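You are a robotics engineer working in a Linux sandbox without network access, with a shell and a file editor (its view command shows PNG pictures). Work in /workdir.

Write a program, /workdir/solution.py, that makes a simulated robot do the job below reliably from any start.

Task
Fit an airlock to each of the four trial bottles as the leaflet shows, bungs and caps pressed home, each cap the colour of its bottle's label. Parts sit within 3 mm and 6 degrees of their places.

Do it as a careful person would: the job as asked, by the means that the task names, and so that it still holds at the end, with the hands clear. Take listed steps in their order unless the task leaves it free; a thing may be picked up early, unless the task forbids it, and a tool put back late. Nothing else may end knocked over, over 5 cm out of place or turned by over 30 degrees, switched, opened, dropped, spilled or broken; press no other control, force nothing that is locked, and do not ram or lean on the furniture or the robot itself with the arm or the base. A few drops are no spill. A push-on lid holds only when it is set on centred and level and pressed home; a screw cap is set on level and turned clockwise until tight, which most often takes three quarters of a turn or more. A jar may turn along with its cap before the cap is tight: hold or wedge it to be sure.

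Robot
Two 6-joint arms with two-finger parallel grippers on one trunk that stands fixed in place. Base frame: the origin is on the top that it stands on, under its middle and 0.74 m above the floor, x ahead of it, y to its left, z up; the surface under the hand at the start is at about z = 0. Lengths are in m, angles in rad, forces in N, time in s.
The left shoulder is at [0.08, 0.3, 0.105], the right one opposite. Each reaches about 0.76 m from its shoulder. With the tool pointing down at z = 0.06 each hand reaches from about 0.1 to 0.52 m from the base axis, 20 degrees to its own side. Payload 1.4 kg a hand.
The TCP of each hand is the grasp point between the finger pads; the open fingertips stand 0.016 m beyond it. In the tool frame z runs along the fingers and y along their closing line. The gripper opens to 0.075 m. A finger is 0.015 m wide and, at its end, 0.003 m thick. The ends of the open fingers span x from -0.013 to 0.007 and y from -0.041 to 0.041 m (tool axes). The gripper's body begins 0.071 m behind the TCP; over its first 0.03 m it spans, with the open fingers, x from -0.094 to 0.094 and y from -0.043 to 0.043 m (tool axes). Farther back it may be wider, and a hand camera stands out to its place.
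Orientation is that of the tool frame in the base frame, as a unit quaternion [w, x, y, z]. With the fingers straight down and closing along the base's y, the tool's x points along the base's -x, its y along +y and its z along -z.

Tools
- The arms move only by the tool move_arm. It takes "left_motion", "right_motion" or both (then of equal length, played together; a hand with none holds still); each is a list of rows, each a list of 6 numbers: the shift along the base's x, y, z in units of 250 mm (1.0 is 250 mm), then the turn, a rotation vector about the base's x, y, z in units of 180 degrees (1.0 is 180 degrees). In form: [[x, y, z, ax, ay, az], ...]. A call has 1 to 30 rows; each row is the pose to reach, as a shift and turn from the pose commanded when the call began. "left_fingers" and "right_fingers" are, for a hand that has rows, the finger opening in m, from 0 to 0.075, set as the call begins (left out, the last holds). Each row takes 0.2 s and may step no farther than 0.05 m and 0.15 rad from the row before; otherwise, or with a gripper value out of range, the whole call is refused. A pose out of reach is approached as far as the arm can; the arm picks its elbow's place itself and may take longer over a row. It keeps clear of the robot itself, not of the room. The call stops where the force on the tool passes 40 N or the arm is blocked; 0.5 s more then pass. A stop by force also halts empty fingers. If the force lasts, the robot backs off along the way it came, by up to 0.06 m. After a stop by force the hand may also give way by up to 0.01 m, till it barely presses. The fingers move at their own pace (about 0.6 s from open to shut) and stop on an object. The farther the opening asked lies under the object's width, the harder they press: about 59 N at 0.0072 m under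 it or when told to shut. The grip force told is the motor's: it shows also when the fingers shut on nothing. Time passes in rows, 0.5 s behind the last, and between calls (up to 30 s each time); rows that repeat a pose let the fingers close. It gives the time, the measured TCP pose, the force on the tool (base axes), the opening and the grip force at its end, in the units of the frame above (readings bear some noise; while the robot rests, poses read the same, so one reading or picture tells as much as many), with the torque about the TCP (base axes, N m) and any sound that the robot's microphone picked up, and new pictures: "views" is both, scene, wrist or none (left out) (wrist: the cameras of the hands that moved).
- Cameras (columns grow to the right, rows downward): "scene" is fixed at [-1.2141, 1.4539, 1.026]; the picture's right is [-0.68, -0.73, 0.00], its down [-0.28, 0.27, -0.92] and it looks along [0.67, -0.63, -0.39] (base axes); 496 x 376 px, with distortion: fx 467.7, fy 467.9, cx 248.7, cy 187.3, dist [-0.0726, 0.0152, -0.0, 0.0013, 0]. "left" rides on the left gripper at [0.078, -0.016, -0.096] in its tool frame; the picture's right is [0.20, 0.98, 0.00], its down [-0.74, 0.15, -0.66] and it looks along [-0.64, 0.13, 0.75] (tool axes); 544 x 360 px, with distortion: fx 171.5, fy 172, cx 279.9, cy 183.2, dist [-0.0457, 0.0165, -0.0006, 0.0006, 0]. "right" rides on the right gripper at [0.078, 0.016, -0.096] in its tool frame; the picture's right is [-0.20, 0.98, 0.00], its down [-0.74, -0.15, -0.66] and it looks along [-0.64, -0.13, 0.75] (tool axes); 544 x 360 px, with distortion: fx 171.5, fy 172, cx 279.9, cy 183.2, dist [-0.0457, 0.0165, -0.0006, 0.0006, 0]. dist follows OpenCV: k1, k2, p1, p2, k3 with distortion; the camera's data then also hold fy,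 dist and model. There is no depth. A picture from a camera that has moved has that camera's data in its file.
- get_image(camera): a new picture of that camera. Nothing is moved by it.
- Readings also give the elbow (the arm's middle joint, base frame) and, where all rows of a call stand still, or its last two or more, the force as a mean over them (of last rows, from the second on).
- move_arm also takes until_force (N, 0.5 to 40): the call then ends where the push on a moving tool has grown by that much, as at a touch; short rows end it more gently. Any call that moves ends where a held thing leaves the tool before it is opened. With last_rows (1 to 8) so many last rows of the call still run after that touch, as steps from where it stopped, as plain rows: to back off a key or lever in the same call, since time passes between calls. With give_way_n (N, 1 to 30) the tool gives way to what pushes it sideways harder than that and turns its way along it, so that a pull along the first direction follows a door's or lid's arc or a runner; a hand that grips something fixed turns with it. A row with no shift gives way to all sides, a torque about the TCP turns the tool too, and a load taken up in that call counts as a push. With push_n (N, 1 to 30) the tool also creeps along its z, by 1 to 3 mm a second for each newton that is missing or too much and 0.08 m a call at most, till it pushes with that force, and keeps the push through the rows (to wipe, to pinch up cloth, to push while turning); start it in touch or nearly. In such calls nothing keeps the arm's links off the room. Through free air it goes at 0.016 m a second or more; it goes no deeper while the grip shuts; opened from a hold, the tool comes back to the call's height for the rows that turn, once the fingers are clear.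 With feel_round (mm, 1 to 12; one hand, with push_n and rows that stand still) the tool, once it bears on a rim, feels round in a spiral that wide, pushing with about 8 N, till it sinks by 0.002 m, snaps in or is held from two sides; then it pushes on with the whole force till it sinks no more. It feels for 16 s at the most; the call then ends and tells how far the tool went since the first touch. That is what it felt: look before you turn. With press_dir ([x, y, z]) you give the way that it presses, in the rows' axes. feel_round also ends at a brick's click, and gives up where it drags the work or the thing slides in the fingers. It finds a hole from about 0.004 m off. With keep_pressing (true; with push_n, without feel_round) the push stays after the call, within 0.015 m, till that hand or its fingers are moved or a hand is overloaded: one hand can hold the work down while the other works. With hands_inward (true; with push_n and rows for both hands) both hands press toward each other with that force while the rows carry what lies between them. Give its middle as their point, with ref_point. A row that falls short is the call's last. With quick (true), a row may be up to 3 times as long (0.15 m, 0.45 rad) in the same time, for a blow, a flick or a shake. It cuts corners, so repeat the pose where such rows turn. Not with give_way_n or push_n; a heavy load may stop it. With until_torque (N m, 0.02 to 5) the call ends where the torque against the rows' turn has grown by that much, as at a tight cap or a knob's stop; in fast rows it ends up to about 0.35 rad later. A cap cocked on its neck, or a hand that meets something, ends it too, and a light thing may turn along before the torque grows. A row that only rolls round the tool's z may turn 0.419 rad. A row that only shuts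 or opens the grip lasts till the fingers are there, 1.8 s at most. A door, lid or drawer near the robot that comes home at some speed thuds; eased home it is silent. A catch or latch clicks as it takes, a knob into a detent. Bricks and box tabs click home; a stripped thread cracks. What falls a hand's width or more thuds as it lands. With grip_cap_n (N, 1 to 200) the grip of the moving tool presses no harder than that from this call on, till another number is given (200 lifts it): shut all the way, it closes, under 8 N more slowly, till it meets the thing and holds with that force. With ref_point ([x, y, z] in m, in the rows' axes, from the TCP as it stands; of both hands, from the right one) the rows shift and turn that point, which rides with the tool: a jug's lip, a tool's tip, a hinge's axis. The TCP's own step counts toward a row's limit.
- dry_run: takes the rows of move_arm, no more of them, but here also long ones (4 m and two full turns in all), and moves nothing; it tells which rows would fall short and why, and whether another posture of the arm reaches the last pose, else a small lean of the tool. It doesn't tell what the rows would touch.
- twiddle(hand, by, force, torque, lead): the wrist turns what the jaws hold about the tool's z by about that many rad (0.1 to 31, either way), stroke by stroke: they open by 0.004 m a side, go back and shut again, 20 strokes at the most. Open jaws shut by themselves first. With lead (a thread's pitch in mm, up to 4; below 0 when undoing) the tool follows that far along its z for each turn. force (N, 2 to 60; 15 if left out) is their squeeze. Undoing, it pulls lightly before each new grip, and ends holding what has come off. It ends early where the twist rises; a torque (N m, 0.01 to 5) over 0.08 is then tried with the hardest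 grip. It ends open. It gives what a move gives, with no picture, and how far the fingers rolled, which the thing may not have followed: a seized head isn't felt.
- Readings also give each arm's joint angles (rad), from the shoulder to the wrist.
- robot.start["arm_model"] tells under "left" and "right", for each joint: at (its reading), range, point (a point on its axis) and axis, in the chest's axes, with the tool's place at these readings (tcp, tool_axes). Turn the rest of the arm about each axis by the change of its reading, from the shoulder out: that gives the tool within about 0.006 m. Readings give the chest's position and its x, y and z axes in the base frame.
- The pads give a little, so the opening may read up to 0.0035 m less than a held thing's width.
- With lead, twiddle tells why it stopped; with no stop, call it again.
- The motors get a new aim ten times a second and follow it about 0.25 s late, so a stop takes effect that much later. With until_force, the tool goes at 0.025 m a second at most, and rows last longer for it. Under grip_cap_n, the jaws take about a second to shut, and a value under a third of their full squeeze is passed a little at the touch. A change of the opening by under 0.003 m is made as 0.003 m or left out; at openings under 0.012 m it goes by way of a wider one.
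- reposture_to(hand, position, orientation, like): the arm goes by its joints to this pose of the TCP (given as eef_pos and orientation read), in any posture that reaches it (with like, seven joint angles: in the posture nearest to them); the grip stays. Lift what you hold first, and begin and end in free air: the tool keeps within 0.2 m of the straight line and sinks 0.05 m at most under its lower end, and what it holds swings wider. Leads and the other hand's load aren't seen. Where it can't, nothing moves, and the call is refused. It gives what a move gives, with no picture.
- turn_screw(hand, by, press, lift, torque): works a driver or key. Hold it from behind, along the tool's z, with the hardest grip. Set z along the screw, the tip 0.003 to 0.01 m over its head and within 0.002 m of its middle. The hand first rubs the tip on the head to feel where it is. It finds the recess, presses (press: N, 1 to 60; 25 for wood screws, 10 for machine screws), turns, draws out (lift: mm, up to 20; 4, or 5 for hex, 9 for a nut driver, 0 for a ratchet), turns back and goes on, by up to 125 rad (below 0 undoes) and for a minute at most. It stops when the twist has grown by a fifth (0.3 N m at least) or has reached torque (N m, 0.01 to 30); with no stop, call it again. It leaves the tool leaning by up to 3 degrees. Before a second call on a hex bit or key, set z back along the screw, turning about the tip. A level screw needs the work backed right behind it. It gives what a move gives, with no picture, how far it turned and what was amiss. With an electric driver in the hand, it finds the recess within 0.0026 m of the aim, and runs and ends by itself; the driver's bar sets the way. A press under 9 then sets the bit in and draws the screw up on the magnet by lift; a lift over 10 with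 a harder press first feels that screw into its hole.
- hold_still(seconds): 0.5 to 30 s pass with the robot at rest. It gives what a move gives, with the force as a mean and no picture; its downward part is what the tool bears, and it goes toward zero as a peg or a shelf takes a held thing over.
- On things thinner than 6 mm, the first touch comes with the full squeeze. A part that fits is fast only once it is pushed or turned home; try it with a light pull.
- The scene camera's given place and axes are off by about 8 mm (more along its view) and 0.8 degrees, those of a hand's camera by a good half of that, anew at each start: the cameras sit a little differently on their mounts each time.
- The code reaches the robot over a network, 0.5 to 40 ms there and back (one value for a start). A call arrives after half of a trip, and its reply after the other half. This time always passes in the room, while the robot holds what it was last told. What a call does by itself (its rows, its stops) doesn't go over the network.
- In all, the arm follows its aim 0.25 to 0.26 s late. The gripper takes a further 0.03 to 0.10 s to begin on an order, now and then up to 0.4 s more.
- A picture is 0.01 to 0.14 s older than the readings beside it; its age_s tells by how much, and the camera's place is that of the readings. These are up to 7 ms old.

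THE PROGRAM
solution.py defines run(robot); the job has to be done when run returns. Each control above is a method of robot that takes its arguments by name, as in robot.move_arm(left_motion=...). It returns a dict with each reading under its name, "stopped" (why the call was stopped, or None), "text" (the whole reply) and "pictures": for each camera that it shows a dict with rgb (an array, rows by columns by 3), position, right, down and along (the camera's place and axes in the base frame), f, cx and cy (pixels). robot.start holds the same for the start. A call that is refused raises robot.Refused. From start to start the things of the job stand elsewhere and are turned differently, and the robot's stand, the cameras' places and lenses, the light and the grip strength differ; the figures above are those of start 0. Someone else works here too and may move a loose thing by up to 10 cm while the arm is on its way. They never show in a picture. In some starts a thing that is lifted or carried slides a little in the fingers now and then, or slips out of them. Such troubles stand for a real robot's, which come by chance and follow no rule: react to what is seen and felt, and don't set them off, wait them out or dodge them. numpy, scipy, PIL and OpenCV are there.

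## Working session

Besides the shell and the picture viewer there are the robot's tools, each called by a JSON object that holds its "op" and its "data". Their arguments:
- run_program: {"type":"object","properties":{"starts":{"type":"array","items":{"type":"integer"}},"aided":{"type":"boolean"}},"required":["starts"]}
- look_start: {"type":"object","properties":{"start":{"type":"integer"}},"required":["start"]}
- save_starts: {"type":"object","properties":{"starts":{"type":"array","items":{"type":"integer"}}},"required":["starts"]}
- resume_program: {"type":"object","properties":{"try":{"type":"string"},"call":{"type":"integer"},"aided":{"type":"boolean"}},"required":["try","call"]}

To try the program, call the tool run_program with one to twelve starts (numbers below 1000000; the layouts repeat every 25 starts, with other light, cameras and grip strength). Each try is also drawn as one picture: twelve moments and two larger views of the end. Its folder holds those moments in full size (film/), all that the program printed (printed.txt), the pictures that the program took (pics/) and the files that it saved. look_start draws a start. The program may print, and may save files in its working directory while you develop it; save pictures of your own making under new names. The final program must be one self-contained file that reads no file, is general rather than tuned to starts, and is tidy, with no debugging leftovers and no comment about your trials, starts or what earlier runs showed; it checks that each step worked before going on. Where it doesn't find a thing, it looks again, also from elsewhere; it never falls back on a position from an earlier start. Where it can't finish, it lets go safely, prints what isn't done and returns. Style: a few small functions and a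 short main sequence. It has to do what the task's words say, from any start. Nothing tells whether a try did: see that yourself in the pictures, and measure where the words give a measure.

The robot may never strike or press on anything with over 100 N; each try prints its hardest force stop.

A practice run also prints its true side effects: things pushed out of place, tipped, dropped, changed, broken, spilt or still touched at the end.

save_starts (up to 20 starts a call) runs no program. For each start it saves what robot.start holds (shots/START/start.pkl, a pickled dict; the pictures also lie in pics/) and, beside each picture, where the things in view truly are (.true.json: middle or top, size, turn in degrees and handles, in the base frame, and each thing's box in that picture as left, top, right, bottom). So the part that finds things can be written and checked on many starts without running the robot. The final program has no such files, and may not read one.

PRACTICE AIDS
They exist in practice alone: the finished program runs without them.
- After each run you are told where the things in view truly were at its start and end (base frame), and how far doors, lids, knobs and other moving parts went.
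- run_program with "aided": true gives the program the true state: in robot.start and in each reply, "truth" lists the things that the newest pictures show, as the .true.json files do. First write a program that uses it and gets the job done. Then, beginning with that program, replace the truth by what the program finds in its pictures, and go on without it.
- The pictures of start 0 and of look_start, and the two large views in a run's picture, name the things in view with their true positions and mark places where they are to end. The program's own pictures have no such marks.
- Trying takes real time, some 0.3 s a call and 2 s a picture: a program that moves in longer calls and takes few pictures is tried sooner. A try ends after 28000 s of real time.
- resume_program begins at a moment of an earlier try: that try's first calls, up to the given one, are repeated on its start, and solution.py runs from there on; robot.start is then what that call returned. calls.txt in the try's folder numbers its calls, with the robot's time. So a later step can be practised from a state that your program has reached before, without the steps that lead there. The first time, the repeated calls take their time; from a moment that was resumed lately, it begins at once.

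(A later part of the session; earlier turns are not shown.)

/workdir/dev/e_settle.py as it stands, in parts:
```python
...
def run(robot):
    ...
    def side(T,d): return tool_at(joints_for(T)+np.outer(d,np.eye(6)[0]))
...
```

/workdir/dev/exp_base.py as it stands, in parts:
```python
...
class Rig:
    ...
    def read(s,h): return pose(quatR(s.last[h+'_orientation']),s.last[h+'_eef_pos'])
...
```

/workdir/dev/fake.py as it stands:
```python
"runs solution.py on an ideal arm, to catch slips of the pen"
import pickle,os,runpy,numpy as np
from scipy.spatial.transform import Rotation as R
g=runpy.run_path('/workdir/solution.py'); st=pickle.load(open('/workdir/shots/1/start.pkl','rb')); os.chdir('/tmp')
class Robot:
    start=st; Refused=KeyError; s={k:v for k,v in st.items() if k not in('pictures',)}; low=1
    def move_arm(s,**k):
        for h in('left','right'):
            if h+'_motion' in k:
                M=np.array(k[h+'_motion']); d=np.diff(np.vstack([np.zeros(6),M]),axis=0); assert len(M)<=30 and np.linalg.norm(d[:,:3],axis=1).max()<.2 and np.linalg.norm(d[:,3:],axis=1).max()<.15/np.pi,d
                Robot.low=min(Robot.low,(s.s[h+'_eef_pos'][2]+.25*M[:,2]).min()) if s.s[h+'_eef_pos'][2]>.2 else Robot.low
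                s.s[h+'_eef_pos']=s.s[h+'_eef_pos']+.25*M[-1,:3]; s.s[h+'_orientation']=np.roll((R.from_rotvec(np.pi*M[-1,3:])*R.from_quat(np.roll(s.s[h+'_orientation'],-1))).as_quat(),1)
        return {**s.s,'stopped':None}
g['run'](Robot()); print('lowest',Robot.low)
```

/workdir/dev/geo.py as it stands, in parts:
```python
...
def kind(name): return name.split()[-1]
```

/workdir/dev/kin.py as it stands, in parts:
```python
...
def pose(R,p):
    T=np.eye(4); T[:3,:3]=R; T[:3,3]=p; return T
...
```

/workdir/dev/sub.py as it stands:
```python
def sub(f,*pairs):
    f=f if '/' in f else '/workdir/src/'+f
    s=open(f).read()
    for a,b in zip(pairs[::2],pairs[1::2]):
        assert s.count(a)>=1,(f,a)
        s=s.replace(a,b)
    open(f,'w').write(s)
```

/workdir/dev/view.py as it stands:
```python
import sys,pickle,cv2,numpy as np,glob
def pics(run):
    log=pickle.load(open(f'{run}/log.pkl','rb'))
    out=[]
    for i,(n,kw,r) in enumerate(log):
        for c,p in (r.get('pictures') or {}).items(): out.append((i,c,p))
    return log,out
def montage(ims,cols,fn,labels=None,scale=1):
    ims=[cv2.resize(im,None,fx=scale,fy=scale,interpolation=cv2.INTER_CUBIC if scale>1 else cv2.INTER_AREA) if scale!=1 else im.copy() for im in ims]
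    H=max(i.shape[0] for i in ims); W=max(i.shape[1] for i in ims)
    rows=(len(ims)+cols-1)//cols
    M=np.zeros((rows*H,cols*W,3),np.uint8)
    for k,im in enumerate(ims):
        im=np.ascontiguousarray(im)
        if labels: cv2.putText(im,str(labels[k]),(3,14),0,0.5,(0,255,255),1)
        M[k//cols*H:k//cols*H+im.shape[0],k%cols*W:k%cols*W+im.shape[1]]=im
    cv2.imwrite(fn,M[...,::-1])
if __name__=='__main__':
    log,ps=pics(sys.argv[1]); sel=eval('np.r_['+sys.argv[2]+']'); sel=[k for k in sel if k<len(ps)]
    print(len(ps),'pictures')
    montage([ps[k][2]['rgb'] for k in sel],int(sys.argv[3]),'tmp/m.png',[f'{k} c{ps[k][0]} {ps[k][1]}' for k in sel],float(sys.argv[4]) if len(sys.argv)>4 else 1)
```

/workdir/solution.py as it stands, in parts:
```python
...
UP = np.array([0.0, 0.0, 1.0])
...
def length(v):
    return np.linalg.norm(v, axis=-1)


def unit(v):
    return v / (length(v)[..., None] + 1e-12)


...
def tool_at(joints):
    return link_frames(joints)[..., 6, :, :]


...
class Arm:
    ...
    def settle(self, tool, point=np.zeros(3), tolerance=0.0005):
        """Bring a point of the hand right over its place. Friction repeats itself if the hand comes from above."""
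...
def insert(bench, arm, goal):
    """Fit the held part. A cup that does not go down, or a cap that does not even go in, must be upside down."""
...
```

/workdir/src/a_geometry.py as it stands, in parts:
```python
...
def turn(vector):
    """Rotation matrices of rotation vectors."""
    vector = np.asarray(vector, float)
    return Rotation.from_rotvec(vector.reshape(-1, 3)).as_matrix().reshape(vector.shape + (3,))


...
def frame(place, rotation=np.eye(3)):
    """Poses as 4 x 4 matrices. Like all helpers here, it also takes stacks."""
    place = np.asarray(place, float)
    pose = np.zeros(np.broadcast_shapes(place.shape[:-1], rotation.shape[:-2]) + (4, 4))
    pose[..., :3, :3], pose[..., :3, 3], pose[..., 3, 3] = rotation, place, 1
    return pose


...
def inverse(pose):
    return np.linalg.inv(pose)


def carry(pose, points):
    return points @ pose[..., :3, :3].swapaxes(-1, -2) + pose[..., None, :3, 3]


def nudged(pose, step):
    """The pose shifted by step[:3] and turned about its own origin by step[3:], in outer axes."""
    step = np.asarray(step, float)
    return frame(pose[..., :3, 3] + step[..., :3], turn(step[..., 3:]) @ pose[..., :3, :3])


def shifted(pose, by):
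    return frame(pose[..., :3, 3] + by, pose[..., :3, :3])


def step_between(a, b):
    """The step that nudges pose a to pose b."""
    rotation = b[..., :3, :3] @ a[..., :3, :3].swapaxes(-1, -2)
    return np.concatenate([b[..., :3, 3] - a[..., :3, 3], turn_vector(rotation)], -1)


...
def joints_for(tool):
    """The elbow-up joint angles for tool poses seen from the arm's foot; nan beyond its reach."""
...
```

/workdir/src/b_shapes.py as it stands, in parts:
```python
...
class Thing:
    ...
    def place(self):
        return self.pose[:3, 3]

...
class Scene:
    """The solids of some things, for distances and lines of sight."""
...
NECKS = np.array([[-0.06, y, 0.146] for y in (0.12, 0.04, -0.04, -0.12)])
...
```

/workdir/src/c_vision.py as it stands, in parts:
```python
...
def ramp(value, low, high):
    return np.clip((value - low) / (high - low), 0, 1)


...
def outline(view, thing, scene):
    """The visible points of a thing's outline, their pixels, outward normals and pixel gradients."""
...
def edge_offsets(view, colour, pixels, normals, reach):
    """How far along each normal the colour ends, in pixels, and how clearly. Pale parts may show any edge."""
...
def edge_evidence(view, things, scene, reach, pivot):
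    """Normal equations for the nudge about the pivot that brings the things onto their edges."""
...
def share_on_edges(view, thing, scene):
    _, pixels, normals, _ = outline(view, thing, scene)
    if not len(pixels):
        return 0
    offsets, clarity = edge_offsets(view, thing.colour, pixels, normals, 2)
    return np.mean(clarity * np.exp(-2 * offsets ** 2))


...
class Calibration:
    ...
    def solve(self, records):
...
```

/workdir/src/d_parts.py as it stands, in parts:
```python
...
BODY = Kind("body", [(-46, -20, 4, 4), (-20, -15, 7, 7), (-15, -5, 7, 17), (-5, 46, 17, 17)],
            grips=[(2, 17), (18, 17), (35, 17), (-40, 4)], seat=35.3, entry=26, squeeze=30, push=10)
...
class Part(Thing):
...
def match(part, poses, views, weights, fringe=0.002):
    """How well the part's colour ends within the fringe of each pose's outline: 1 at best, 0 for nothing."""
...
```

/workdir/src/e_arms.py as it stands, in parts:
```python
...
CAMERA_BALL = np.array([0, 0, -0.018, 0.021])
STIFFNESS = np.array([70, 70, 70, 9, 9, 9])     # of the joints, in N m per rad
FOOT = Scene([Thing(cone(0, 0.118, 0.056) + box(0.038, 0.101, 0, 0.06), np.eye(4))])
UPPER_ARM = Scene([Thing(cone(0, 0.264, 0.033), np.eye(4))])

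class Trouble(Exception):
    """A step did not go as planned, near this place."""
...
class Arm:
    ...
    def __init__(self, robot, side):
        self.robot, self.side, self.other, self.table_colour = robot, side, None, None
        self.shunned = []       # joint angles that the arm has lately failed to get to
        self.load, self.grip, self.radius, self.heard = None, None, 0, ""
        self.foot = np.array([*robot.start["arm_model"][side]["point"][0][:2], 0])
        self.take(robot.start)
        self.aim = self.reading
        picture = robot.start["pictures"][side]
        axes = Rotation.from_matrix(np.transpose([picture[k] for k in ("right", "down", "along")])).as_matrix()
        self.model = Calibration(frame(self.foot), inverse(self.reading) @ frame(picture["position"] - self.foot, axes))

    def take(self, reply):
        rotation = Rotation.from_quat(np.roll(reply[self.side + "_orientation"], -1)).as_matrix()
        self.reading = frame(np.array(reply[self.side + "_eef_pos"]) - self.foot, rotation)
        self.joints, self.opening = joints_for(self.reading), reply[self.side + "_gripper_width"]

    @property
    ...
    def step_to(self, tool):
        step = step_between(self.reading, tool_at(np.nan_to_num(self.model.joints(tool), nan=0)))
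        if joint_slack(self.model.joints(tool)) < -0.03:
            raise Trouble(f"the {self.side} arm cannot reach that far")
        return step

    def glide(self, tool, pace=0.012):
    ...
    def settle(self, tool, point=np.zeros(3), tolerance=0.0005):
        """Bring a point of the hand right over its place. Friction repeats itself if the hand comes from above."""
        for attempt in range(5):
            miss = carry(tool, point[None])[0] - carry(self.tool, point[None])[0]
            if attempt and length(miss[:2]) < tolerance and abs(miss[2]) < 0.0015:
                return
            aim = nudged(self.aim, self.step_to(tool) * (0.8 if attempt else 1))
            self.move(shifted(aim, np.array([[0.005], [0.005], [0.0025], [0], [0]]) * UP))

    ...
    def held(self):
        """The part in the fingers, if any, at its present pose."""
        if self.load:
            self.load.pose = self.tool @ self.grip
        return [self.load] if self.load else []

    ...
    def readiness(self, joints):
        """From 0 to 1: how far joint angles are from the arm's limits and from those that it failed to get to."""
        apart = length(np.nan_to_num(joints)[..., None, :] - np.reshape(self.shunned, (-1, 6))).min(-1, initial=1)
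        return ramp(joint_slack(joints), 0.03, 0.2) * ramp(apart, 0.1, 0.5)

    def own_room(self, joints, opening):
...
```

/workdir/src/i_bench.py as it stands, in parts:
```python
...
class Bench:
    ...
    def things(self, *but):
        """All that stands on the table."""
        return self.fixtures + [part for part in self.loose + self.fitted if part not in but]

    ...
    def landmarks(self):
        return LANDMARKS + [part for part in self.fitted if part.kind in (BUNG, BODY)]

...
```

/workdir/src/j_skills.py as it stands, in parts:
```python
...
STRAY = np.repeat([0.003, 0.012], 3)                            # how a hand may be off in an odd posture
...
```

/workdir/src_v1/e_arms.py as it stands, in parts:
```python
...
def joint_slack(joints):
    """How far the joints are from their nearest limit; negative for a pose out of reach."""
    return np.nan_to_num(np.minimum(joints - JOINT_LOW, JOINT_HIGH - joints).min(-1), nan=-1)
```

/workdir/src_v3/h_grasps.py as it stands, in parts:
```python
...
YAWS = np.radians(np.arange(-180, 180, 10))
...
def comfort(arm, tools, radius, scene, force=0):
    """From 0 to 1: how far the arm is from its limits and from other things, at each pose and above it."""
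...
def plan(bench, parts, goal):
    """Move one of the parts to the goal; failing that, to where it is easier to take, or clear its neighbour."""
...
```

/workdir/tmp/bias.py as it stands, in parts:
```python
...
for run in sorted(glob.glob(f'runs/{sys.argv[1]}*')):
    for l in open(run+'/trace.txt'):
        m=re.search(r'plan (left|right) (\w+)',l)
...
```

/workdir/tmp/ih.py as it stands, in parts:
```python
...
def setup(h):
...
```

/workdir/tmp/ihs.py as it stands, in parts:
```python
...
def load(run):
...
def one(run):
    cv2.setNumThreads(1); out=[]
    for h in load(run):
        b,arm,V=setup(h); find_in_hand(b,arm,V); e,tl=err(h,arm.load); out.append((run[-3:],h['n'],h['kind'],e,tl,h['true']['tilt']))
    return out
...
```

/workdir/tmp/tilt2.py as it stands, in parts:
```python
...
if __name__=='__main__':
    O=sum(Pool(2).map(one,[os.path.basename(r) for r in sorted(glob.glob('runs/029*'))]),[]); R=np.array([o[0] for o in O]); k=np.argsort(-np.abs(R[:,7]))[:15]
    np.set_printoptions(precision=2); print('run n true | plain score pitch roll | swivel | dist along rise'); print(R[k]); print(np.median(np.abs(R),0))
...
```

{"op": "run_program", "data": {"starts": [101,102,113], "aided": true}}

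```text
start 101: the program ran to its end; ended at 612 s after 341 calls; force stops 0; side effects: none; picture: runs/031_start101/film.png
truly, at the start (base frame, m): airlock body middle [0.395, 0.275, 0.056], turned -90.0 degrees; inner cup middle [0.306, -0.349, 0.01], turned -177.0 degrees; airlock body middle [0.328, 0.407, 0.026], turned 2.0 degrees; inner cup middle [0.514, -0.315, 0.028], turned 51.0 degrees; airlock body middle [0.498, 0.44, 0.046], turned -153.0 degrees; inner cup middle [0.541, -0.235, 0.01], turned -93.0 degrees; airlock body middle [0.348, 0.328, 0.026], turned -6.0 degrees; inner cup middle [0.466, -0.301, 0.028], turned 178.0 degrees; bored bung middle [0.494, 0.38, 0.025], turned 150.0 degrees; red airlock cap middle [0.316, -0.231, 0.017], turned -146.0 degrees; bored bung middle [0.298, 0.356, 0.025], turned 89.0 degrees; bored bung middle [0.219, 0.408, 0.025], turned -36.0 degrees; green airlock cap middle [0.247, -0.242, 0.017], turned -116.0 degrees; bored bung middle [0.421, 0.409, 0.025], turned 25.0 degrees; blue airlock cap middle [0.391, -0.188, 0.017], turned -166.0 degrees; black work board middle [0.355, 0.05, 0.018], turned -90.0 degrees
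truly, at the end (base frame, m): airlock body middle [0.395, 0.275, 0.056], turned -90.0 degrees; inner cup middle [0.306, -0.349, 0.01], turned -177.0 degrees; airlock body middle [0.328, 0.407, 0.026], turned 2.0 degrees; inner cup middle [0.514, -0.315, 0.028], turned 51.0 degrees; airlock body middle [0.498, 0.44, 0.046], turned -153.0 degrees; inner cup middle [0.541, -0.235, 0.01], turned -93.0 degrees; airlock body middle [0.348, 0.328, 0.026], turned -6.0 degrees; inner cup middle [0.466, -0.301, 0.028], turned 178.0 degrees; bored bung middle [0.494, 0.38, 0.025], turned 150.0 degrees; bored bung middle [0.298, 0.356, 0.025], turned 89.0 degrees; bored bung middle [0.219, 0.408, 0.025], turned -36.0 degrees; green airlock cap middle [0.247, -0.242, 0.017], turned -116.0 degrees; bored bung middle [0.421, 0.409, 0.025], turned 25.0 degrees; yeast trial stand middle [0.295, 0.05, 0.078], turned -90.0 degrees; black work board middle [0.355, 0.05, 0.018], turned -90.0 degrees; airlock leaflet middle [0.633, 0.104, 0.133], turned -90.0 degrees
341

start 102: the program ran to its end; ended at 611 s after 341 calls; force stops 0; side effects: none; picture: runs/031_start102/film.png
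truly, at the start (base frame, m): airlock body middle [0.395, 0.225, 0.056], turned -90.0 degrees; inner cup middle [0.357, -0.373, 0.028], turned 55.0 degrees; airlock body middle [0.362, 0.352, 0.026], turned 14.0 degrees; inner cup middle [0.506, -0.399, 0.01], turned 179.0 degrees; airlock body middle [0.32, 0.272, 0.026], turned 77.0 degrees; inner cup middle [0.228, -0.354, 0.028], turned -77.0 degrees; airlock body middle [0.529, 0.258, 0.017], turned -78.0 degrees; inner cup middle [0.433, -0.359, 0.028], turned 91.0 degrees; bored bung middle [0.213, 0.205, 0.025], turned 45.0 degrees; red airlock cap middle [0.409, -0.299, 0.017], turned 176.0 degrees; bored bung middle [0.458, 0.354, 0.025], turned -39.0 degrees; yellow airlock cap middle [0.523, -0.329, 0.014], turned 87.0 degrees; bored bung middle [0.219, 0.127, 0.025], turned 179.0 degrees; green airlock cap middle [0.206, -0.127, 0.017], turned 124.0 degrees; bored bung middle [0.222, 0.348, 0.025], turned 47.0 degrees; blue airlock cap middle [0.303, -0.3, 0.017], turned 17.0 degrees
truly, at the end (base frame, m): airlock body middle [0.395, 0.225, 0.056], turned -90.0 degrees; inner cup middle [0.357, -0.373, 0.028], turned 55.0 degrees; airlock body middle [0.362, 0.352, 0.026], turned 14.0 degrees; inner cup middle [0.506, -0.399, 0.01], turned 179.0 degrees; airlock body middle [0.32, 0.272, 0.026], turned 77.0 degrees; inner cup middle [0.228, -0.354, 0.028], turned -77.0 degrees; airlock body middle [0.529, 0.258, 0.017], turned -78.0 degrees; inner cup middle [0.433, -0.359, 0.028], turned 91.0 degrees; bored bung middle [0.213, 0.205, 0.025], turned 45.0 degrees; red airlock cap middle [0.409, -0.299, 0.017], turned 176.0 degrees; bored bung middle [0.458, 0.354, 0.025], turned -39.0 degrees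; yellow airlock cap middle [0.523, -0.329, 0.014], turned 87.0 degrees; bored bung middle [0.219, 0.127, 0.025], turned 179.0 degrees; bored bung middle [0.222, 0.348, 0.025], turned 47.0 degrees; blue airlock cap middle [0.303, -0.3, 0.017], turned 17.0 degrees; yeast trial stand middle [0.295, 0.0, 0.078], turned -90.0 degrees
341

start 113: the program ran to its end; ended at 622 s after 341 calls; force stops 0; side effects: none; picture: runs/031_start113/film.png
truly, at the start (base frame, m): airlock body middle [0.252, 0.413, 0.026], turned 47.0 degrees; inner cup middle [0.226, -0.255, 0.028], turned 24.0 degrees; airlock body middle [0.375, 0.446, 0.017], turned 20.0 degrees; inner cup middle [0.461, -0.329, 0.028], turned -155.0 degrees; airlock body middle [0.31, 0.344, 0.026], turned -169.0 degrees; inner cup middle [0.215, -0.162, 0.028], turned 13.0 degrees; airlock body middle [0.447, 0.52, 0.017], turned -85.0 degrees; inner cup middle [0.308, -0.305, 0.028], turned -107.0 degrees; bored bung middle [0.217, 0.153, 0.025], turned 100.0 degrees; red airlock cap middle [0.188, -0.105, 0.014], turned -140.0 degrees; bored bung middle [0.513, 0.383, 0.025], turned -5.0 degrees; yellow airlock cap middle [0.471, -0.199, 0.017], turned -64.0 degrees; bored bung middle [0.297, 0.269, 0.025], turned 58.0 degrees; green airlock cap middle [0.333, -0.243, 0.017], turned -25.0 degrees; bored bung middle [0.312, 0.447, 0.015], turned -5.0 degrees; blue airlock cap middle [0.514, -0.304, 0.017], turned -2.0 degrees
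truly, at the end (base frame, m): airlock body middle [0.252, 0.413, 0.026], turned 47.0 degrees; inner cup middle [0.226, -0.255, 0.028], turned 24.0 degrees; airlock body middle [0.375, 0.446, 0.017], turned 20.0 degrees; airlock body middle [0.31, 0.344, 0.026], turned -169.0 degrees; inner cup middle [0.215, -0.162, 0.028], turned 13.0 degrees; airlock body middle [0.447, 0.52, 0.017], turned -85.0 degrees; inner cup middle [0.308, -0.305, 0.028], turned -107.0 degrees; bored bung middle [0.217, 0.153, 0.025], turned 100.0 degrees; red airlock cap middle [0.188, -0.105, 0.014], turned -140.0 degrees; bored bung middle [0.513, 0.383, 0.025], turned -5.0 degrees; bored bung middle [0.297, 0.269, 0.025], turned 58.0 degrees; green airlock cap middle [0.333, -0.243, 0.017], turned -25.0 degrees; bored bung middle [0.312, 0.447, 0.015], turned -5.0 degrees; yeast trial stand middle [0.295, 0.05, 0.078], turned -90.0 degrees; black work board middle [0.355, 0.05, 0.018], turned -90.0 degrees; airlock leaflet middle [0.635, 0.054, 0.133], turned -90.0 degrees
341
```

```bash
cd /workdir; export PYTHONPATH=dev:$PYTHONPATH; cat > tmp/settle.py <<'E'
import sys; sys.path.insert(0,'dev')
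from lib import *
np.set_printoptions(precision=1,formatter={'float':lambda x:'%4.1f'%x})
D={}
for r in sorted(glob.glob(f'runs/{sys.argv[1]}*')):
    for S,rec in pickle.load(open(r+'/settle.pkl','rb')):
        rec=np.array(rec); p=unit(tool_at(rec[0,:6])[:3,3]*[1,1,0]); D.setdefault(S,[]).append(np.c_[rec[:,12:15]@np.array([p,np.cross(UP,p),UP]).T*1000,length(rec[:,15:])*1000,(rec[:,6:12]-rec[:,:6])*1000])
for S,v in D.items():
    v=np.array(v); rms=np.sqrt((v**2).mean(0)); print('S',S)
    for i,nm in enumerate(('rad','tan','z','rot')): print('  ',nm,rms[:,i])
    print('   lag mean',v[:,3:7,4:].mean((0,1)),'sd',v[:,3:7,4:].std(1).mean(0))
E
python3 tmp/settle.py 031
```

```text
S 0
   rad [ 1.5  0.9  0.7  0.6  0.7  0.5  0.5  0.7  0.4  0.3  0.7  0.3]
   tan [ 1.0  0.8  0.8  0.6  0.4  0.4  0.6  0.5  0.4  0.3  0.5  0.5]
   z [ 3.0  1.9  1.4  1.1  1.6  1.3  1.5  1.2  1.4  0.8  1.4  1.2]
   rot [12.0  6.6  5.6  4.4  5.3  3.6  4.4  3.9  4.0  4.4  4.7  5.3]
   lag mean [-0.3 -4.5  5.0 -4.5 -0.8 -0.0] sd [ 1.0  2.1  3.4  3.3  2.3  1.7]
S 1
   rad [ 2.0  0.8  0.4  0.4  0.3  0.3  0.4  0.8  0.4  0.5  0.4  0.5]
   tan [ 1.5  0.9  0.5  0.5  0.4  0.4  0.3  0.5  0.4  0.4  0.4  0.4]
   z [ 3.1  1.1  1.3  1.0  1.3  1.6  1.7  1.2  0.8  1.1  0.9  1.4]
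   rot [11.0 10.1 11.0 10.8 10.7 10.0 10.8 11.2 10.1  9.6  9.7  8.9]
   lag mean [-0.6 -3.4  4.1 -4.5 -1.8 -1.9] sd [ 0.8  1.8  3.5  2.6  1.2  1.2]
S 2
   rad [ 0.8  0.6  0.5  0.7  0.7  0.5  0.5  0.6  0.4  0.5  0.4  0.4]
   tan [ 1.8  0.7  0.4  0.6  0.6  0.4  0.7  0.6  0.8  0.6  0.8  0.3]
   z [ 3.3  1.1  1.9  1.3  1.4  1.5  1.6  1.9  1.0  1.8  1.5  1.6]
   rot [12.9 11.5 11.3 11.2 11.4 11.1 12.7 12.9 11.0 11.1 12.0 11.0]
   lag mean [ 1.9 -3.2  4.8 -5.1 -1.0 -1.7] sd [ 1.1  1.8  4.4  3.9  1.7  2.3]
S 3
   rad [ 0.7  0.6  0.4  0.5  0.4  0.3  0.3  0.9  0.5  0.3  0.3  0.3]
   tan [ 1.1  0.7  0.6  0.6  0.4  0.3  0.2  0.5  0.3  0.3  0.3  0.1]
   z [ 3.6  1.7  1.7  1.3  1.2  1.0  1.1  1.9  1.2  0.9  0.8  0.7]
   rot [14.0 12.3 10.8 11.9 12.2 12.8 11.5 16.6 16.8 16.0 15.9 15.4]
   lag mean [-0.9  1.9 -3.7  2.3 -0.2 -3.1] sd [ 0.7  1.7  3.4  2.7  1.0  1.0]
S 4
   rad [ 1.8  0.5  0.5  0.4  0.7  0.4  0.6  0.7  0.5  0.7  0.7  0.7]
   tan [ 0.9  0.6  0.6  0.3  0.6  0.6  0.8  0.7  0.5  0.6  0.7  0.8]
   z [ 3.6  1.9  0.9  1.6  2.0  1.6  1.1  1.5  1.6  1.4  1.8  1.4]
   rot [ 9.8 10.2  9.6 10.2 10.7 10.8 10.7 13.1 10.9 10.5 10.5 10.3]
   lag mean [ 0.2 -0.4 -1.4 -0.0 -0.1 -0.5] sd [ 1.1  1.6  3.8  3.6  1.6  1.5]
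S 5
   rad [ 1.7  1.2  0.7  0.4  0.5  0.5  0.3  0.2  0.5  0.5  0.4  0.3]
   tan [ 1.5  1.1  0.6  0.4  0.4  0.4  0.3  0.5  0.3  0.4  0.3  0.3]
   z [ 4.4  1.1  1.0  1.1  1.0  1.1  1.4  1.3  1.1  1.1  1.6  0.9]
   rot [10.8  8.5  9.2  9.0  9.4  9.0  9.0  9.8  8.8  9.6  8.7  8.4]
   lag mean [ 0.3 -3.9  5.0 -4.4  0.9  0.0] sd [ 0.8  1.2  2.9  1.9  1.1  1.0]
```

```bash
cd /workdir && grep -H -B3 "TROUBLE" runs/02[89]*/trace.txt | grep -A0 "TROUBLE" | sed 's/runs\///; s/_start/ /; s/\/trace.txt//' | cut -c1-150 | awk '{k=$1" "$2; n[substr(k,1,7)]++; if(n[substr(k,1,7)]<=4) print}'; cat tmp/plan.py
```

```text
028 101:c483 t927 TROUBLE the cup lies badly in the fingers
--
028 101:c810 t1512 TROUBLE the cap does not go home
028 101:c813 t1524 TROUBLE the left arm was held up: it fell short
028 101:c815 t1529 TROUBLE the left arm was held up: it fell short
--
--
028 102:c525 t1013 TROUBLE the cup does not go home
--
028 104:c88 t163 TROUBLE the bung is not where it was seen
028 116:c379 t732 TROUBLE the left arm was held up: row 4 (row 4: the arm would meet the robot's body; short by 0.004 m and 0.0 rad)
028 117:c259 t529 TROUBLE there is no free way for the left arm
028 117:c498 t985 TROUBLE there is no free way for the left arm
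028 118:c262 t487 TROUBLE there is no free way for the left arm
028 118:c263 t496 TROUBLE there is no free way for the left arm
028 118:c264 t504 TROUBLE there is no free way for the left arm
028 118:c265 t513 TROUBLE there is no free way for the left arm
028 121:c131 t262 TROUBLE there is no free way for the right arm
028 121:c217 t452 TROUBLE there is no free way for the right arm
028 121:c471 t920 TROUBLE the cup does not go home
029 101:c271 t504 TROUBLE the cup is not where it was seen
029 106:c197 t376 TROUBLE the body is not where it was seen
029 107:c264 t505 TROUBLE the left arm was held up: it fell short
029 107:c268 t516 TROUBLE the left arm was held up: it fell short
029 107:c349 t681 TROUBLE the cup is not where it was seen
029 107:c606 t1185 TROUBLE the left arm was held up: row 1 steps farther than a row can; nothing moved
029 113:c320 t608 TROUBLE the cup is not where it was seen
029 119:c88 t165 TROUBLE the bung is not where it was seen
029 119:c243 t469 TROUBLE there is no free way for the left arm
029 121:c208 t415 TROUBLE there is no free way for the right arm
import os; os.environ['OMP_NUM_THREADS']=os.environ['OPENBLAS_NUM_THREADS']='1'
import sys; sys.path.insert(0,'dev')
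from lib import *
from multiprocessing import Pool
def one(run):
    b=offline_bench(run); s=''; t=time.time()
    for kind in (BUNG,BODY,CUP,CAP):
        s+=' |'
        for i in (3,2,1,0):
            goal=frame(NECKS[i]+kind.seat*UP); col=CAP_COLOURS[i] if kind is CAP else kind.name
            for k in range(4):
                parts=[p for p in b.loose if p.colour==col]
                if not parts: break
                try: m=plan(b,parts,goal)
                except Trouble: s+=f' NONE{(parts[0].place*1000).round()}'; b.loose.remove(parts[0]); break
                pit=np.degrees(np.arctan2(-m.grasp[2,0],-m.grasp[2,2]))
                s+=f' {m.arm.side[0]}{pit:.0f}{'' if m.part.kind is kind else m.part.kind.name}{'s'*int(m.radius<.005)}:{m.merit*100:.0f}'
                if m.merit==0: s+=f'{(m.part.place*1000).round()}'; m.part.pose=goal
                else: m.part.pose=m.goal
                if m.goal is goal or m.merit==0:
                    b.loose.remove(m.part)
                    if kind is not CUP: b.fitted.append(m.part)
                    break
                s+='>'
    return f'{run[-3:]} {time.time()-t:.0f}s'+s
if __name__=='__main__':
    for s in Pool(2).imap(one,surveys(sys.argv[1])): print(s,flush=True)
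```

```bash
cd /workdir && export PYTHONPATH=dev:$PYTHONPATH; cp -r src src_v4; python3 - <<'E'
from sub import sub
sub('e_arms.py',
'''STIFFNESS = np.array([70, 70, 70, 9, 9, 9])     # of the joints, in N m per rad
''','''STIFFNESS = np.array([70, 70, 70, 9, 9, 9])     # of the joints, in N m per rad
BACKLASH = np.array([0.0017, 0, 0, 0, 0, 0])    # how far a joint that bears no weight trails its motor
''',
'''        self.take(robot.start)
        self.aim = self.reading
''','''        self.joints = np.zeros(6)
        self.take(robot.start)
        self.aim = self.reading
''',
'''        self.joints, self.opening = joints_for(self.reading), reply[self.side + "_gripper_width"]
''','''        motors, self.opening = joints_for(self.reading), reply[self.side + "_gripper_width"]
        self.joints = np.fmin(np.fmax(self.joints, motors - BACKLASH), motors + BACKLASH)
''',
'''        step = step_between(self.reading, tool_at(np.nan_to_num(self.model.joints(tool), nan=0)))
        if joint_slack(self.model.joints(tool)) < -0.03:
            raise Trouble(f"the {self.side} arm cannot reach that far")
        return step
''','''        joints = self.model.joints(tool)
        if joint_slack(joints) < -0.03:
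            raise Trouble(f"the {self.side} arm cannot reach that far")
        return step_between(tool_at(self.joints), tool_at(joints))
''',
'''        for attempt in range(5):
            miss = carry(tool, point[None])[0] - carry(self.tool, point[None])[0]
            if attempt and length(miss[:2]) < tolerance and abs(miss[2]) < 0.0015:
                return
            aim = nudged(self.aim, self.step_to(tool) * (0.8 if attempt else 1))
''','''        for attempt in range(14):
            miss = carry(tool, point[None])[0] - carry(self.tool, point[None])[0]
            if attempt and length(miss * [1, 1, 0.4]) < tolerance * (1 + 0.06 * attempt):
                return
            step = self.step_to(tool if attempt < 2 else shifted(self.tool, miss.clip(-0.002, 0.002)))
            aim = nudged(self.aim, step * (0.7 if attempt else 1))
''',
'''        """From 0 to 1: how far joint angles are from the arm's limits and from those that it failed to get to."""
        apart = length(np.nan_to_num(joints)[..., None, :] - np.reshape(self.shunned, (-1, 6))).min(-1, initial=1)
        return ramp(joint_slack(joints), 0.03, 0.2) * ramp(apart, 0.1, 0.5)
''','''        """From 0 to 1: how far joint angles are from the arm's limits, from those that it failed to get to,
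        and from a stretched elbow or a wrist bent far aside, where its readings are least true.
        """
        slack, joints = joint_slack(joints), np.nan_to_num(joints)
        apart = length(joints[..., None, :] - np.reshape(self.shunned, (-1, 6))).min(-1, initial=1)
        truth = ramp(joints[..., 2], 0.45, 0.95) * ramp(np.abs(joints[..., 4]), 1.55, 0.85)
        return ramp(slack, 0.03, 0.2) * ramp(apart, 0.1, 0.5) * truth
''')
E
cat tmp/ihs.py; sed -i "s/s+=f' {m.arm.side\[0\]}{pit:.0f}/q=m.arm.model.joints(easy(b,m)); s+='!'*int(abs(q[4])>1.05)+'#'*int(q[2]<.75); s+=f' {m.arm.side[0]}{pit:.0f}/" tmp/plan.py; python3 - <<'E'
s=open('tmp/plan.py').read()
s=s.replace("def one(run):","def easy(b,m):\n    T=m.goal@frame(np.zeros(3),turn(YAWS[:,None]*UP))@m.grasp; return T[comfort(m.arm,T,m.radius,Scene(b.things(m.part)),m.part.kind.push).argmax()]\ndef one(run):").replace("s+='!'*int(abs(q[4])>1.05)+'#'*int(q[2]<.75); s+=f' {m.arm.side[0]}{pit:.0f}","s+=' '+'!'*int(abs(q[4])>1.05)+'#'*int(q[2]<.75); s+=f'{m.arm.side[0]}{pit:.0f}")
open('tmp/plan.py','w').write(s)
E
timeout 560 python3 tmp/plan.py '*' | cut -c1-200
```

```text
import sys; sys.path.insert(0,'tmp')
from ih import *
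from multiprocessing import Pool
def load(run):
    fn=f'cache/ih_{run}.pkl'
    if not os.path.exists(fn):
        H=[h for h in hand_cases(f'runs/{run}') if len(h['views'])==2 and h['true'] and (h['n']<400 or 'start116' not in run)]
        for h in H: h['views']=[{**v.__dict__,'image':None} for v in h['views']]
        pickle.dump(H,open(fn,'wb'))
    H=pickle.load(open(fn,'rb'))
    for h in H:
        V=[]
        for d in h['views']: v=View.__new__(View); v.__dict__=d; v.image=cv2.GaussianBlur(v.rgb.astype(np.float32),(0,0),.7); V.append(v)
        h['views']=V
    return H
def one(run):
    cv2.setNumThreads(1); out=[]
    for h in load(run):
        b,arm,V=setup(h); find_in_hand(b,arm,V); e,tl=err(h,arm.load); out.append((run[-3:],h['n'],h['kind'],e,tl,h['true']['tilt']))
    return out
def stats(runs,show=2.2):
    R=sum(Pool(2).map(one,runs),[])
    for k in KINDS:
        E=np.array([r[3] for r in R if r[2]==k]); T=np.array([r[4]-r[5] for r in R if r[2]==k])
        if len(E): print(' ',k,len(E),'mean',E.mean(0).round(1),'rms xy %.2f z %.2f tilt %.2f'%(np.sqrt((E[:,:2]**2).sum(1).mean()),np.sqrt((E[:,2]**2).mean()),np.sqrt((T**2).mean())),*[f'{r[0]}/{r[1]}:{length(r[3][:2]):.1f}' for r in R if r[2]==k and length(r[3][:2])>show])
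if __name__=='__main__':
    runs=[os.path.basename(r) for p in sys.argv[1].split(',') for r in sorted(glob.glob(f'runs/{p}'))]
    for s in sys.argv[2:] or ['']:
        exec(s,lib.__dict__); print(s); stats(runs)
100 19s | l35:95 l30:98 l30:98 l-110:12> l-45:92 | l45:93 l80:81 l70:79 l90:69 | r45:92 r45:91 r45:91 r50:90 | r35:95 r35:95 r40:93 r50:89
101 36s | l30:98 l30:98 l30:98 l30:98 | l35:97 l30:98 l-45:92 l-90:38> l55:89 | r45:92 r45:91 r-100:32> r55:78 r-55:28> r60:76 | r35:95 r35:95 l35:95 l45:91
103 17s | l30:98 l30:98 l30:97 l50:86 | l35:97 l-50:89 l80:63 l-50:40 | r45:92 r45:92 r45:92 r-90:26> r70:72 | r35:95 r45:91 r45:92 r50:54
105 20s | r35:96 l30:98 l30:96 l90:66 | l50:92 l-50:88 l30:84 l-90:53> l-45:92 | r45:92 r45:92 r45:92 r45:92 | r35:95 r35:95 r35:94 r40:93
102 24s | l35:96 l30:98 l30:98 l-30:98 | l40:95 l80:78 l-50:85 l100:38> l70:84 | r45:92 r45:92 r45:92 r70:28> r60:76 | r35:95 r35:95 r40:93 r45:83
104 25s | l45:93 l30:97 l35:92 l-50:76 | r-50:91 l70:83 l100:58 l-100:48> l-45:93 | r45:92 r45:92 r45:92 r-70:29> r60:76 | r35:95 r40:93 r35:95 r40:92
106 21s | l30:98 l30:98 l60:79 l80:63 | l60:86 l80:78 l-55:58 l-120:1> l55:89 | r45:92 r45:92 r45:92 l45:91 | r30:97 r35:95 r45:92 r30:68> l40:93
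107 23s | l30:98 l30:98 l30:97 l100:44> l-45:92 | l35:97 l-45:87 l90:77 l-110:47> l55:89 | r45:92 r45:92 r45:92 l35:90 | r35:95 r35:95 r45:92 l30:96
108 30s | l30:98 l30:98 l30:98 l30:98 | l35:97 l-55:75 l120:43> l-50:89 l-120:29> l55:89 | r45:92 r45:92 l45:91 r55:86 | r35:95 r35:95 r45:92 r50:54
109 18s | l30:98 l30:98 l30:98 l-130:15> l80:80 | l-45:92 l-45:89 l80:80 l120:42> l70:84 | l45:92 r45:92 r45:92 r90:40 | r35:95 r35:95 r45:92 r50:50
110 16s | l45:93 l35:96 l70:83 l90:58 | r30:98 l40:95 l90:77 l-110:49> r-45:92 | r45:92 r45:92 r45:92 r45:91 | r35:95 r35:95 r35:95 r40:93
111 24s | l35:96 l50:88 l-80:45> l70:80 l100:37> l70:83 | l80:80 l70:84 l100:64 l90:55 | r45:92 r45:91 r80:55 r-80:35> r60:76 | r35:95 r35:95 r35:95 r45:91
112 12s | l40:94 l30:98 l30:97 l-30:78 | r35:97 l35:97 l-45:74 l80:66 | r45:92 r45:92 r45:91 r40:86 | r40:93 r35:95 r40:92 r40:93
113 10s | l30:98 l-30:98 l35:96 l60:82 | l-45:91 l60:82 l80:80 l50:90 | r45:92 r45:92 l45:92 r55:84 | r35:95 r35:95 r45:91 l30:60
114 29s | l30:98 l30:98 l30:98 l-50:88 | l35:97 l80:77 r-60:43 l100s:28> l55:89 | r45:92 r45:92 r-60:35 r-90:33> r60:76 | r35:95 r35:95 r45:91 r50:46
115 30s | r30:98 l30:98 l30:98 l45:87 | l45:93 l30:98 l-100:40> l-45:92 l120:38> l70:84 | r45:92 r45:92 r45:92 r100:25> r70:72 | r35:95 r35:95 r40:93 r45:85
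116 26s | l30:98 l30:98 l30:98 l30:98 | l35:97 l90:74 l-100:51> l-45:92 l-130s:10> l90:77 | r45:92 r45:92 l45:91 l50:90 | r35:95 r35:95 r45:90 r50:44
117 32s | l30:98 l30:98 l-55:53 l-70body:1> l-90:12> l-45:92 | l35:97 l-45:92 !l100:38 l110:22> l70:84 | l45:92 r45:92 r45:92 r55:88 | r35:95 r35:95 r45:81 l35:95
118 19s | l45:93 l35:96 l30:97 l30:97 | l50:92 l80:80 l100:73 l100:25 | r45:92 r45:92 r45:91 r-90:33> r55:78 | r35:95 r35:95 r35:95 r40:91
119 34s | l45:93 l35:96 l30:98 !l-70:44 | l55:89 l70:84 l-100:48> l60:87 l-40s:34> l-45:91 | r45:92 r45:92 r45:92 r45:91 | r35:95 r30:95 r35:95 r40:93
120 39s | l30:98 l30:98 l30:97 l-80:29> l-45:92 | !l-60:73 l90:65 l110s:16> l80:81 l110:11> l70:84 | r45:92 l45:92 l50:89 r-55:31> r70:72 | r40:79 r40:92 r50:88 r60:74
121 32s | l40:94 l30:98 l30:98 r-80:19> l80:62 | l45:93 l35:97 l70:84 l90:60 | r45:92 l55:88 r-80:41> r60:75 r-90:31> r60:76 | r45:91 r35:95 r35:95 r40:93
122 20s | l30:98 l30:98 l30:98 l35:96 | l35:97 l30:98 l-45:89 r120s:18> r100:65 | l45:92 r45:92 r50:91 r80:45 | r35:94 r40:93 r45:92 r30:34> r50:43
123 36s | r30:98 l35:96 l30:98 l110:47> l55:88 | l50:92 l100:73 l-90:53> l-45:92 l-90:53> l-45:93 | r45:92 r45:92 r45:91 r45:92 | r35:95 r30:96 r35:95 r40:93
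124 31s | r30:98 l30:98 l30:98 l-60body:2> l-100:39> r-45:92 | l70:84 r80:78 l-45:91 l-50:91 | r45:92 r45:92 r45:92 r45:92 | r35:95 r30:96 r35:95 r40:93
```

```bash
cd /workdir && export PYTHONPATH=dev:$PYTHONPATH; cat > tmp/wide.py <<'E'
import sys; sys.path.insert(0,'tmp')
from ihs import *
def share(view,things,scene):
    S=[]
    for t in things:
        _,px,n,_=outline(view,t,scene)
        if len(px): o,c=edge_offsets(view,t.colour,px,n,2); S.append(c*np.exp(-2*o**2))
    return np.concatenate(S).mean(),sum(map(len,S))
def free(view,marks,scene,reaches):
    m=copy(view); t=np.diag((4*STRAY)**-2)
    for reach in reaches:
        w,p=edge_evidence(m,marks,scene,reach,m.eye); m.pose=nudged(m.pose,np.linalg.solve(w+t,t@step_between(m.pose,view.pose)-p))
    return m
def one(run):
    cv2.setNumThreads(1); out=[]; pres=[]
    for h in load(run):
        b,arm,V=setup(h); part=arm.held()[0]; S=Scene(b.things()+[part]); M=b.landmarks(); p=part.place[None]
        for i,v in enumerate(V):
            a,w=free(v,M,S,(4,3,2,2)),free(v,M,S,(22,16,12,9,6,4,3,2,2)); d=lambda m:length(carry(m.pose@inverse(v.pose),p)-p)[0]*1000
            out.append((int(run[-3:]),h['n'],i,*share(a,M,S),share(w,M,S)[0],d(a),d(w),v.joints[2],v.joints[4]))
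            for nk in NECKS:
                body=Part(BODY,frame(nk+BODY.seat*UP),'body'); there=[f for f in b.fitted if f.kind is BODY and length(f.place-body.place)<.003]
                if length((nk-part.place)[:2])<.03 and (h['kind']=='cup' or h['kind']=='bung' and 0) or (not there and h['kind']=='body' and .03<length((nk-part.place)[:2])<.1):
                    S2=Scene(b.things(*there)+[part,body]); n=len(outline(v,body,S2)[1])
                    if n>30: pres.append((int(run[-3:]),h['n'],i,len(there),share_on_edges(a,body,S2),match(body,body.pose[None],[a],[1])[0],n))
    return out,pres
if __name__=='__main__':
    O=Pool(2).map(one,[os.path.basename(r) for r in sorted(glob.glob('runs/029*'))]); R=np.array(sum([o[0] for o in O],[])); P=np.array(sum([o[1] for o in O],[])); pickle.dump((R,P),open('tmp/wide.pkl','wb'))
    print(len(R),'share pct',np.percentile(R[:,3],[0,2,10,50,90])); print('run n view narrow pts wide dn dw j3 j5'); print(R[np.argsort(R[:,3]-R[:,5])[:10]]); print(R[np.argsort(R[:,3])[:5]])
    for i in (0,1):
        for t in (0,1): A=P[(P[:,2]==i)&(P[:,3]==t)]; print('view',i,'there',t,len(A),'share',np.percentile(A[:,4],[0,5,50,95,100]),'match',np.percentile(A[:,5],[0,5,50,95,100]))
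E
time python3 tmp/wide.py
```

```text
426 share pct [0.05 0.14 0.39 0.54 0.64]
run n view narrow pts wide dn dw j3 j5
[[ 106.    412.      1.      0.11  830.      0.6     0.77   10.18    0.63   -0.92]
 [ 107.    332.      0.      0.11  795.      0.54    3.07   16.38    2.46   -1.33]
 [ 121.    214.      1.      0.09  900.      0.49    1.09   14.59    2.52    1.14]
 [ 111.    529.      1.      0.31 1047.      0.62    3.52    6.63    2.31    1.21]
 [ 122.    279.      0.      0.05  257.      0.3     1.29    4.47    1.74    1.19]
 [ 122.    282.      0.      0.07  293.      0.29    1.85    5.12    1.75    1.18]
 [ 119.    233.      0.      0.42  636.      0.64    2.01    4.26    1.79   -1.38]
 [ 119.    351.      0.      0.41  668.      0.59    0.48    1.96    1.08    0.58]
 [ 122.    292.      0.      0.09  295.      0.27    1.64    4.66    1.74    1.16]
 [ 107.    229.      0.      0.45  793.      0.63    1.89    3.44    1.46   -0.73]]
[[122.   279.     0.     0.05 257.     0.3    1.29   4.47   1.74   1.19]
 [122.   282.     0.     0.07 293.     0.29   1.85   5.12   1.75   1.18]
 [121.   214.     1.     0.09 900.     0.49   1.09  14.59   2.52   1.14]
 [122.   292.     0.     0.09 295.     0.27   1.64   4.66   1.74   1.16]
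 [107.   332.     0.     0.11 795.     0.54   3.07  16.38   2.46  -1.33]]
view 0 there 0 39 share [0.   0.   0.07 0.15 0.19] match [-0.08 -0.07 -0.01  0.06  0.14]
view 0 there 1 51 share [0.07 0.38 0.52 0.68 0.7 ] match [0.03 0.23 0.51 0.67 0.7 ]
view 1 there 0 33 share [0.05 0.05 0.12 0.25 0.33] match [-0.18 -0.13 -0.03  0.02  0.08]
view 1 there 1 51 share [0.05 0.54 0.69 0.82 0.86] match [-0.05  0.39  0.55  0.63  0.66]
real	1m2.211s
user	1m56.279s
sys	0m3.200s
```

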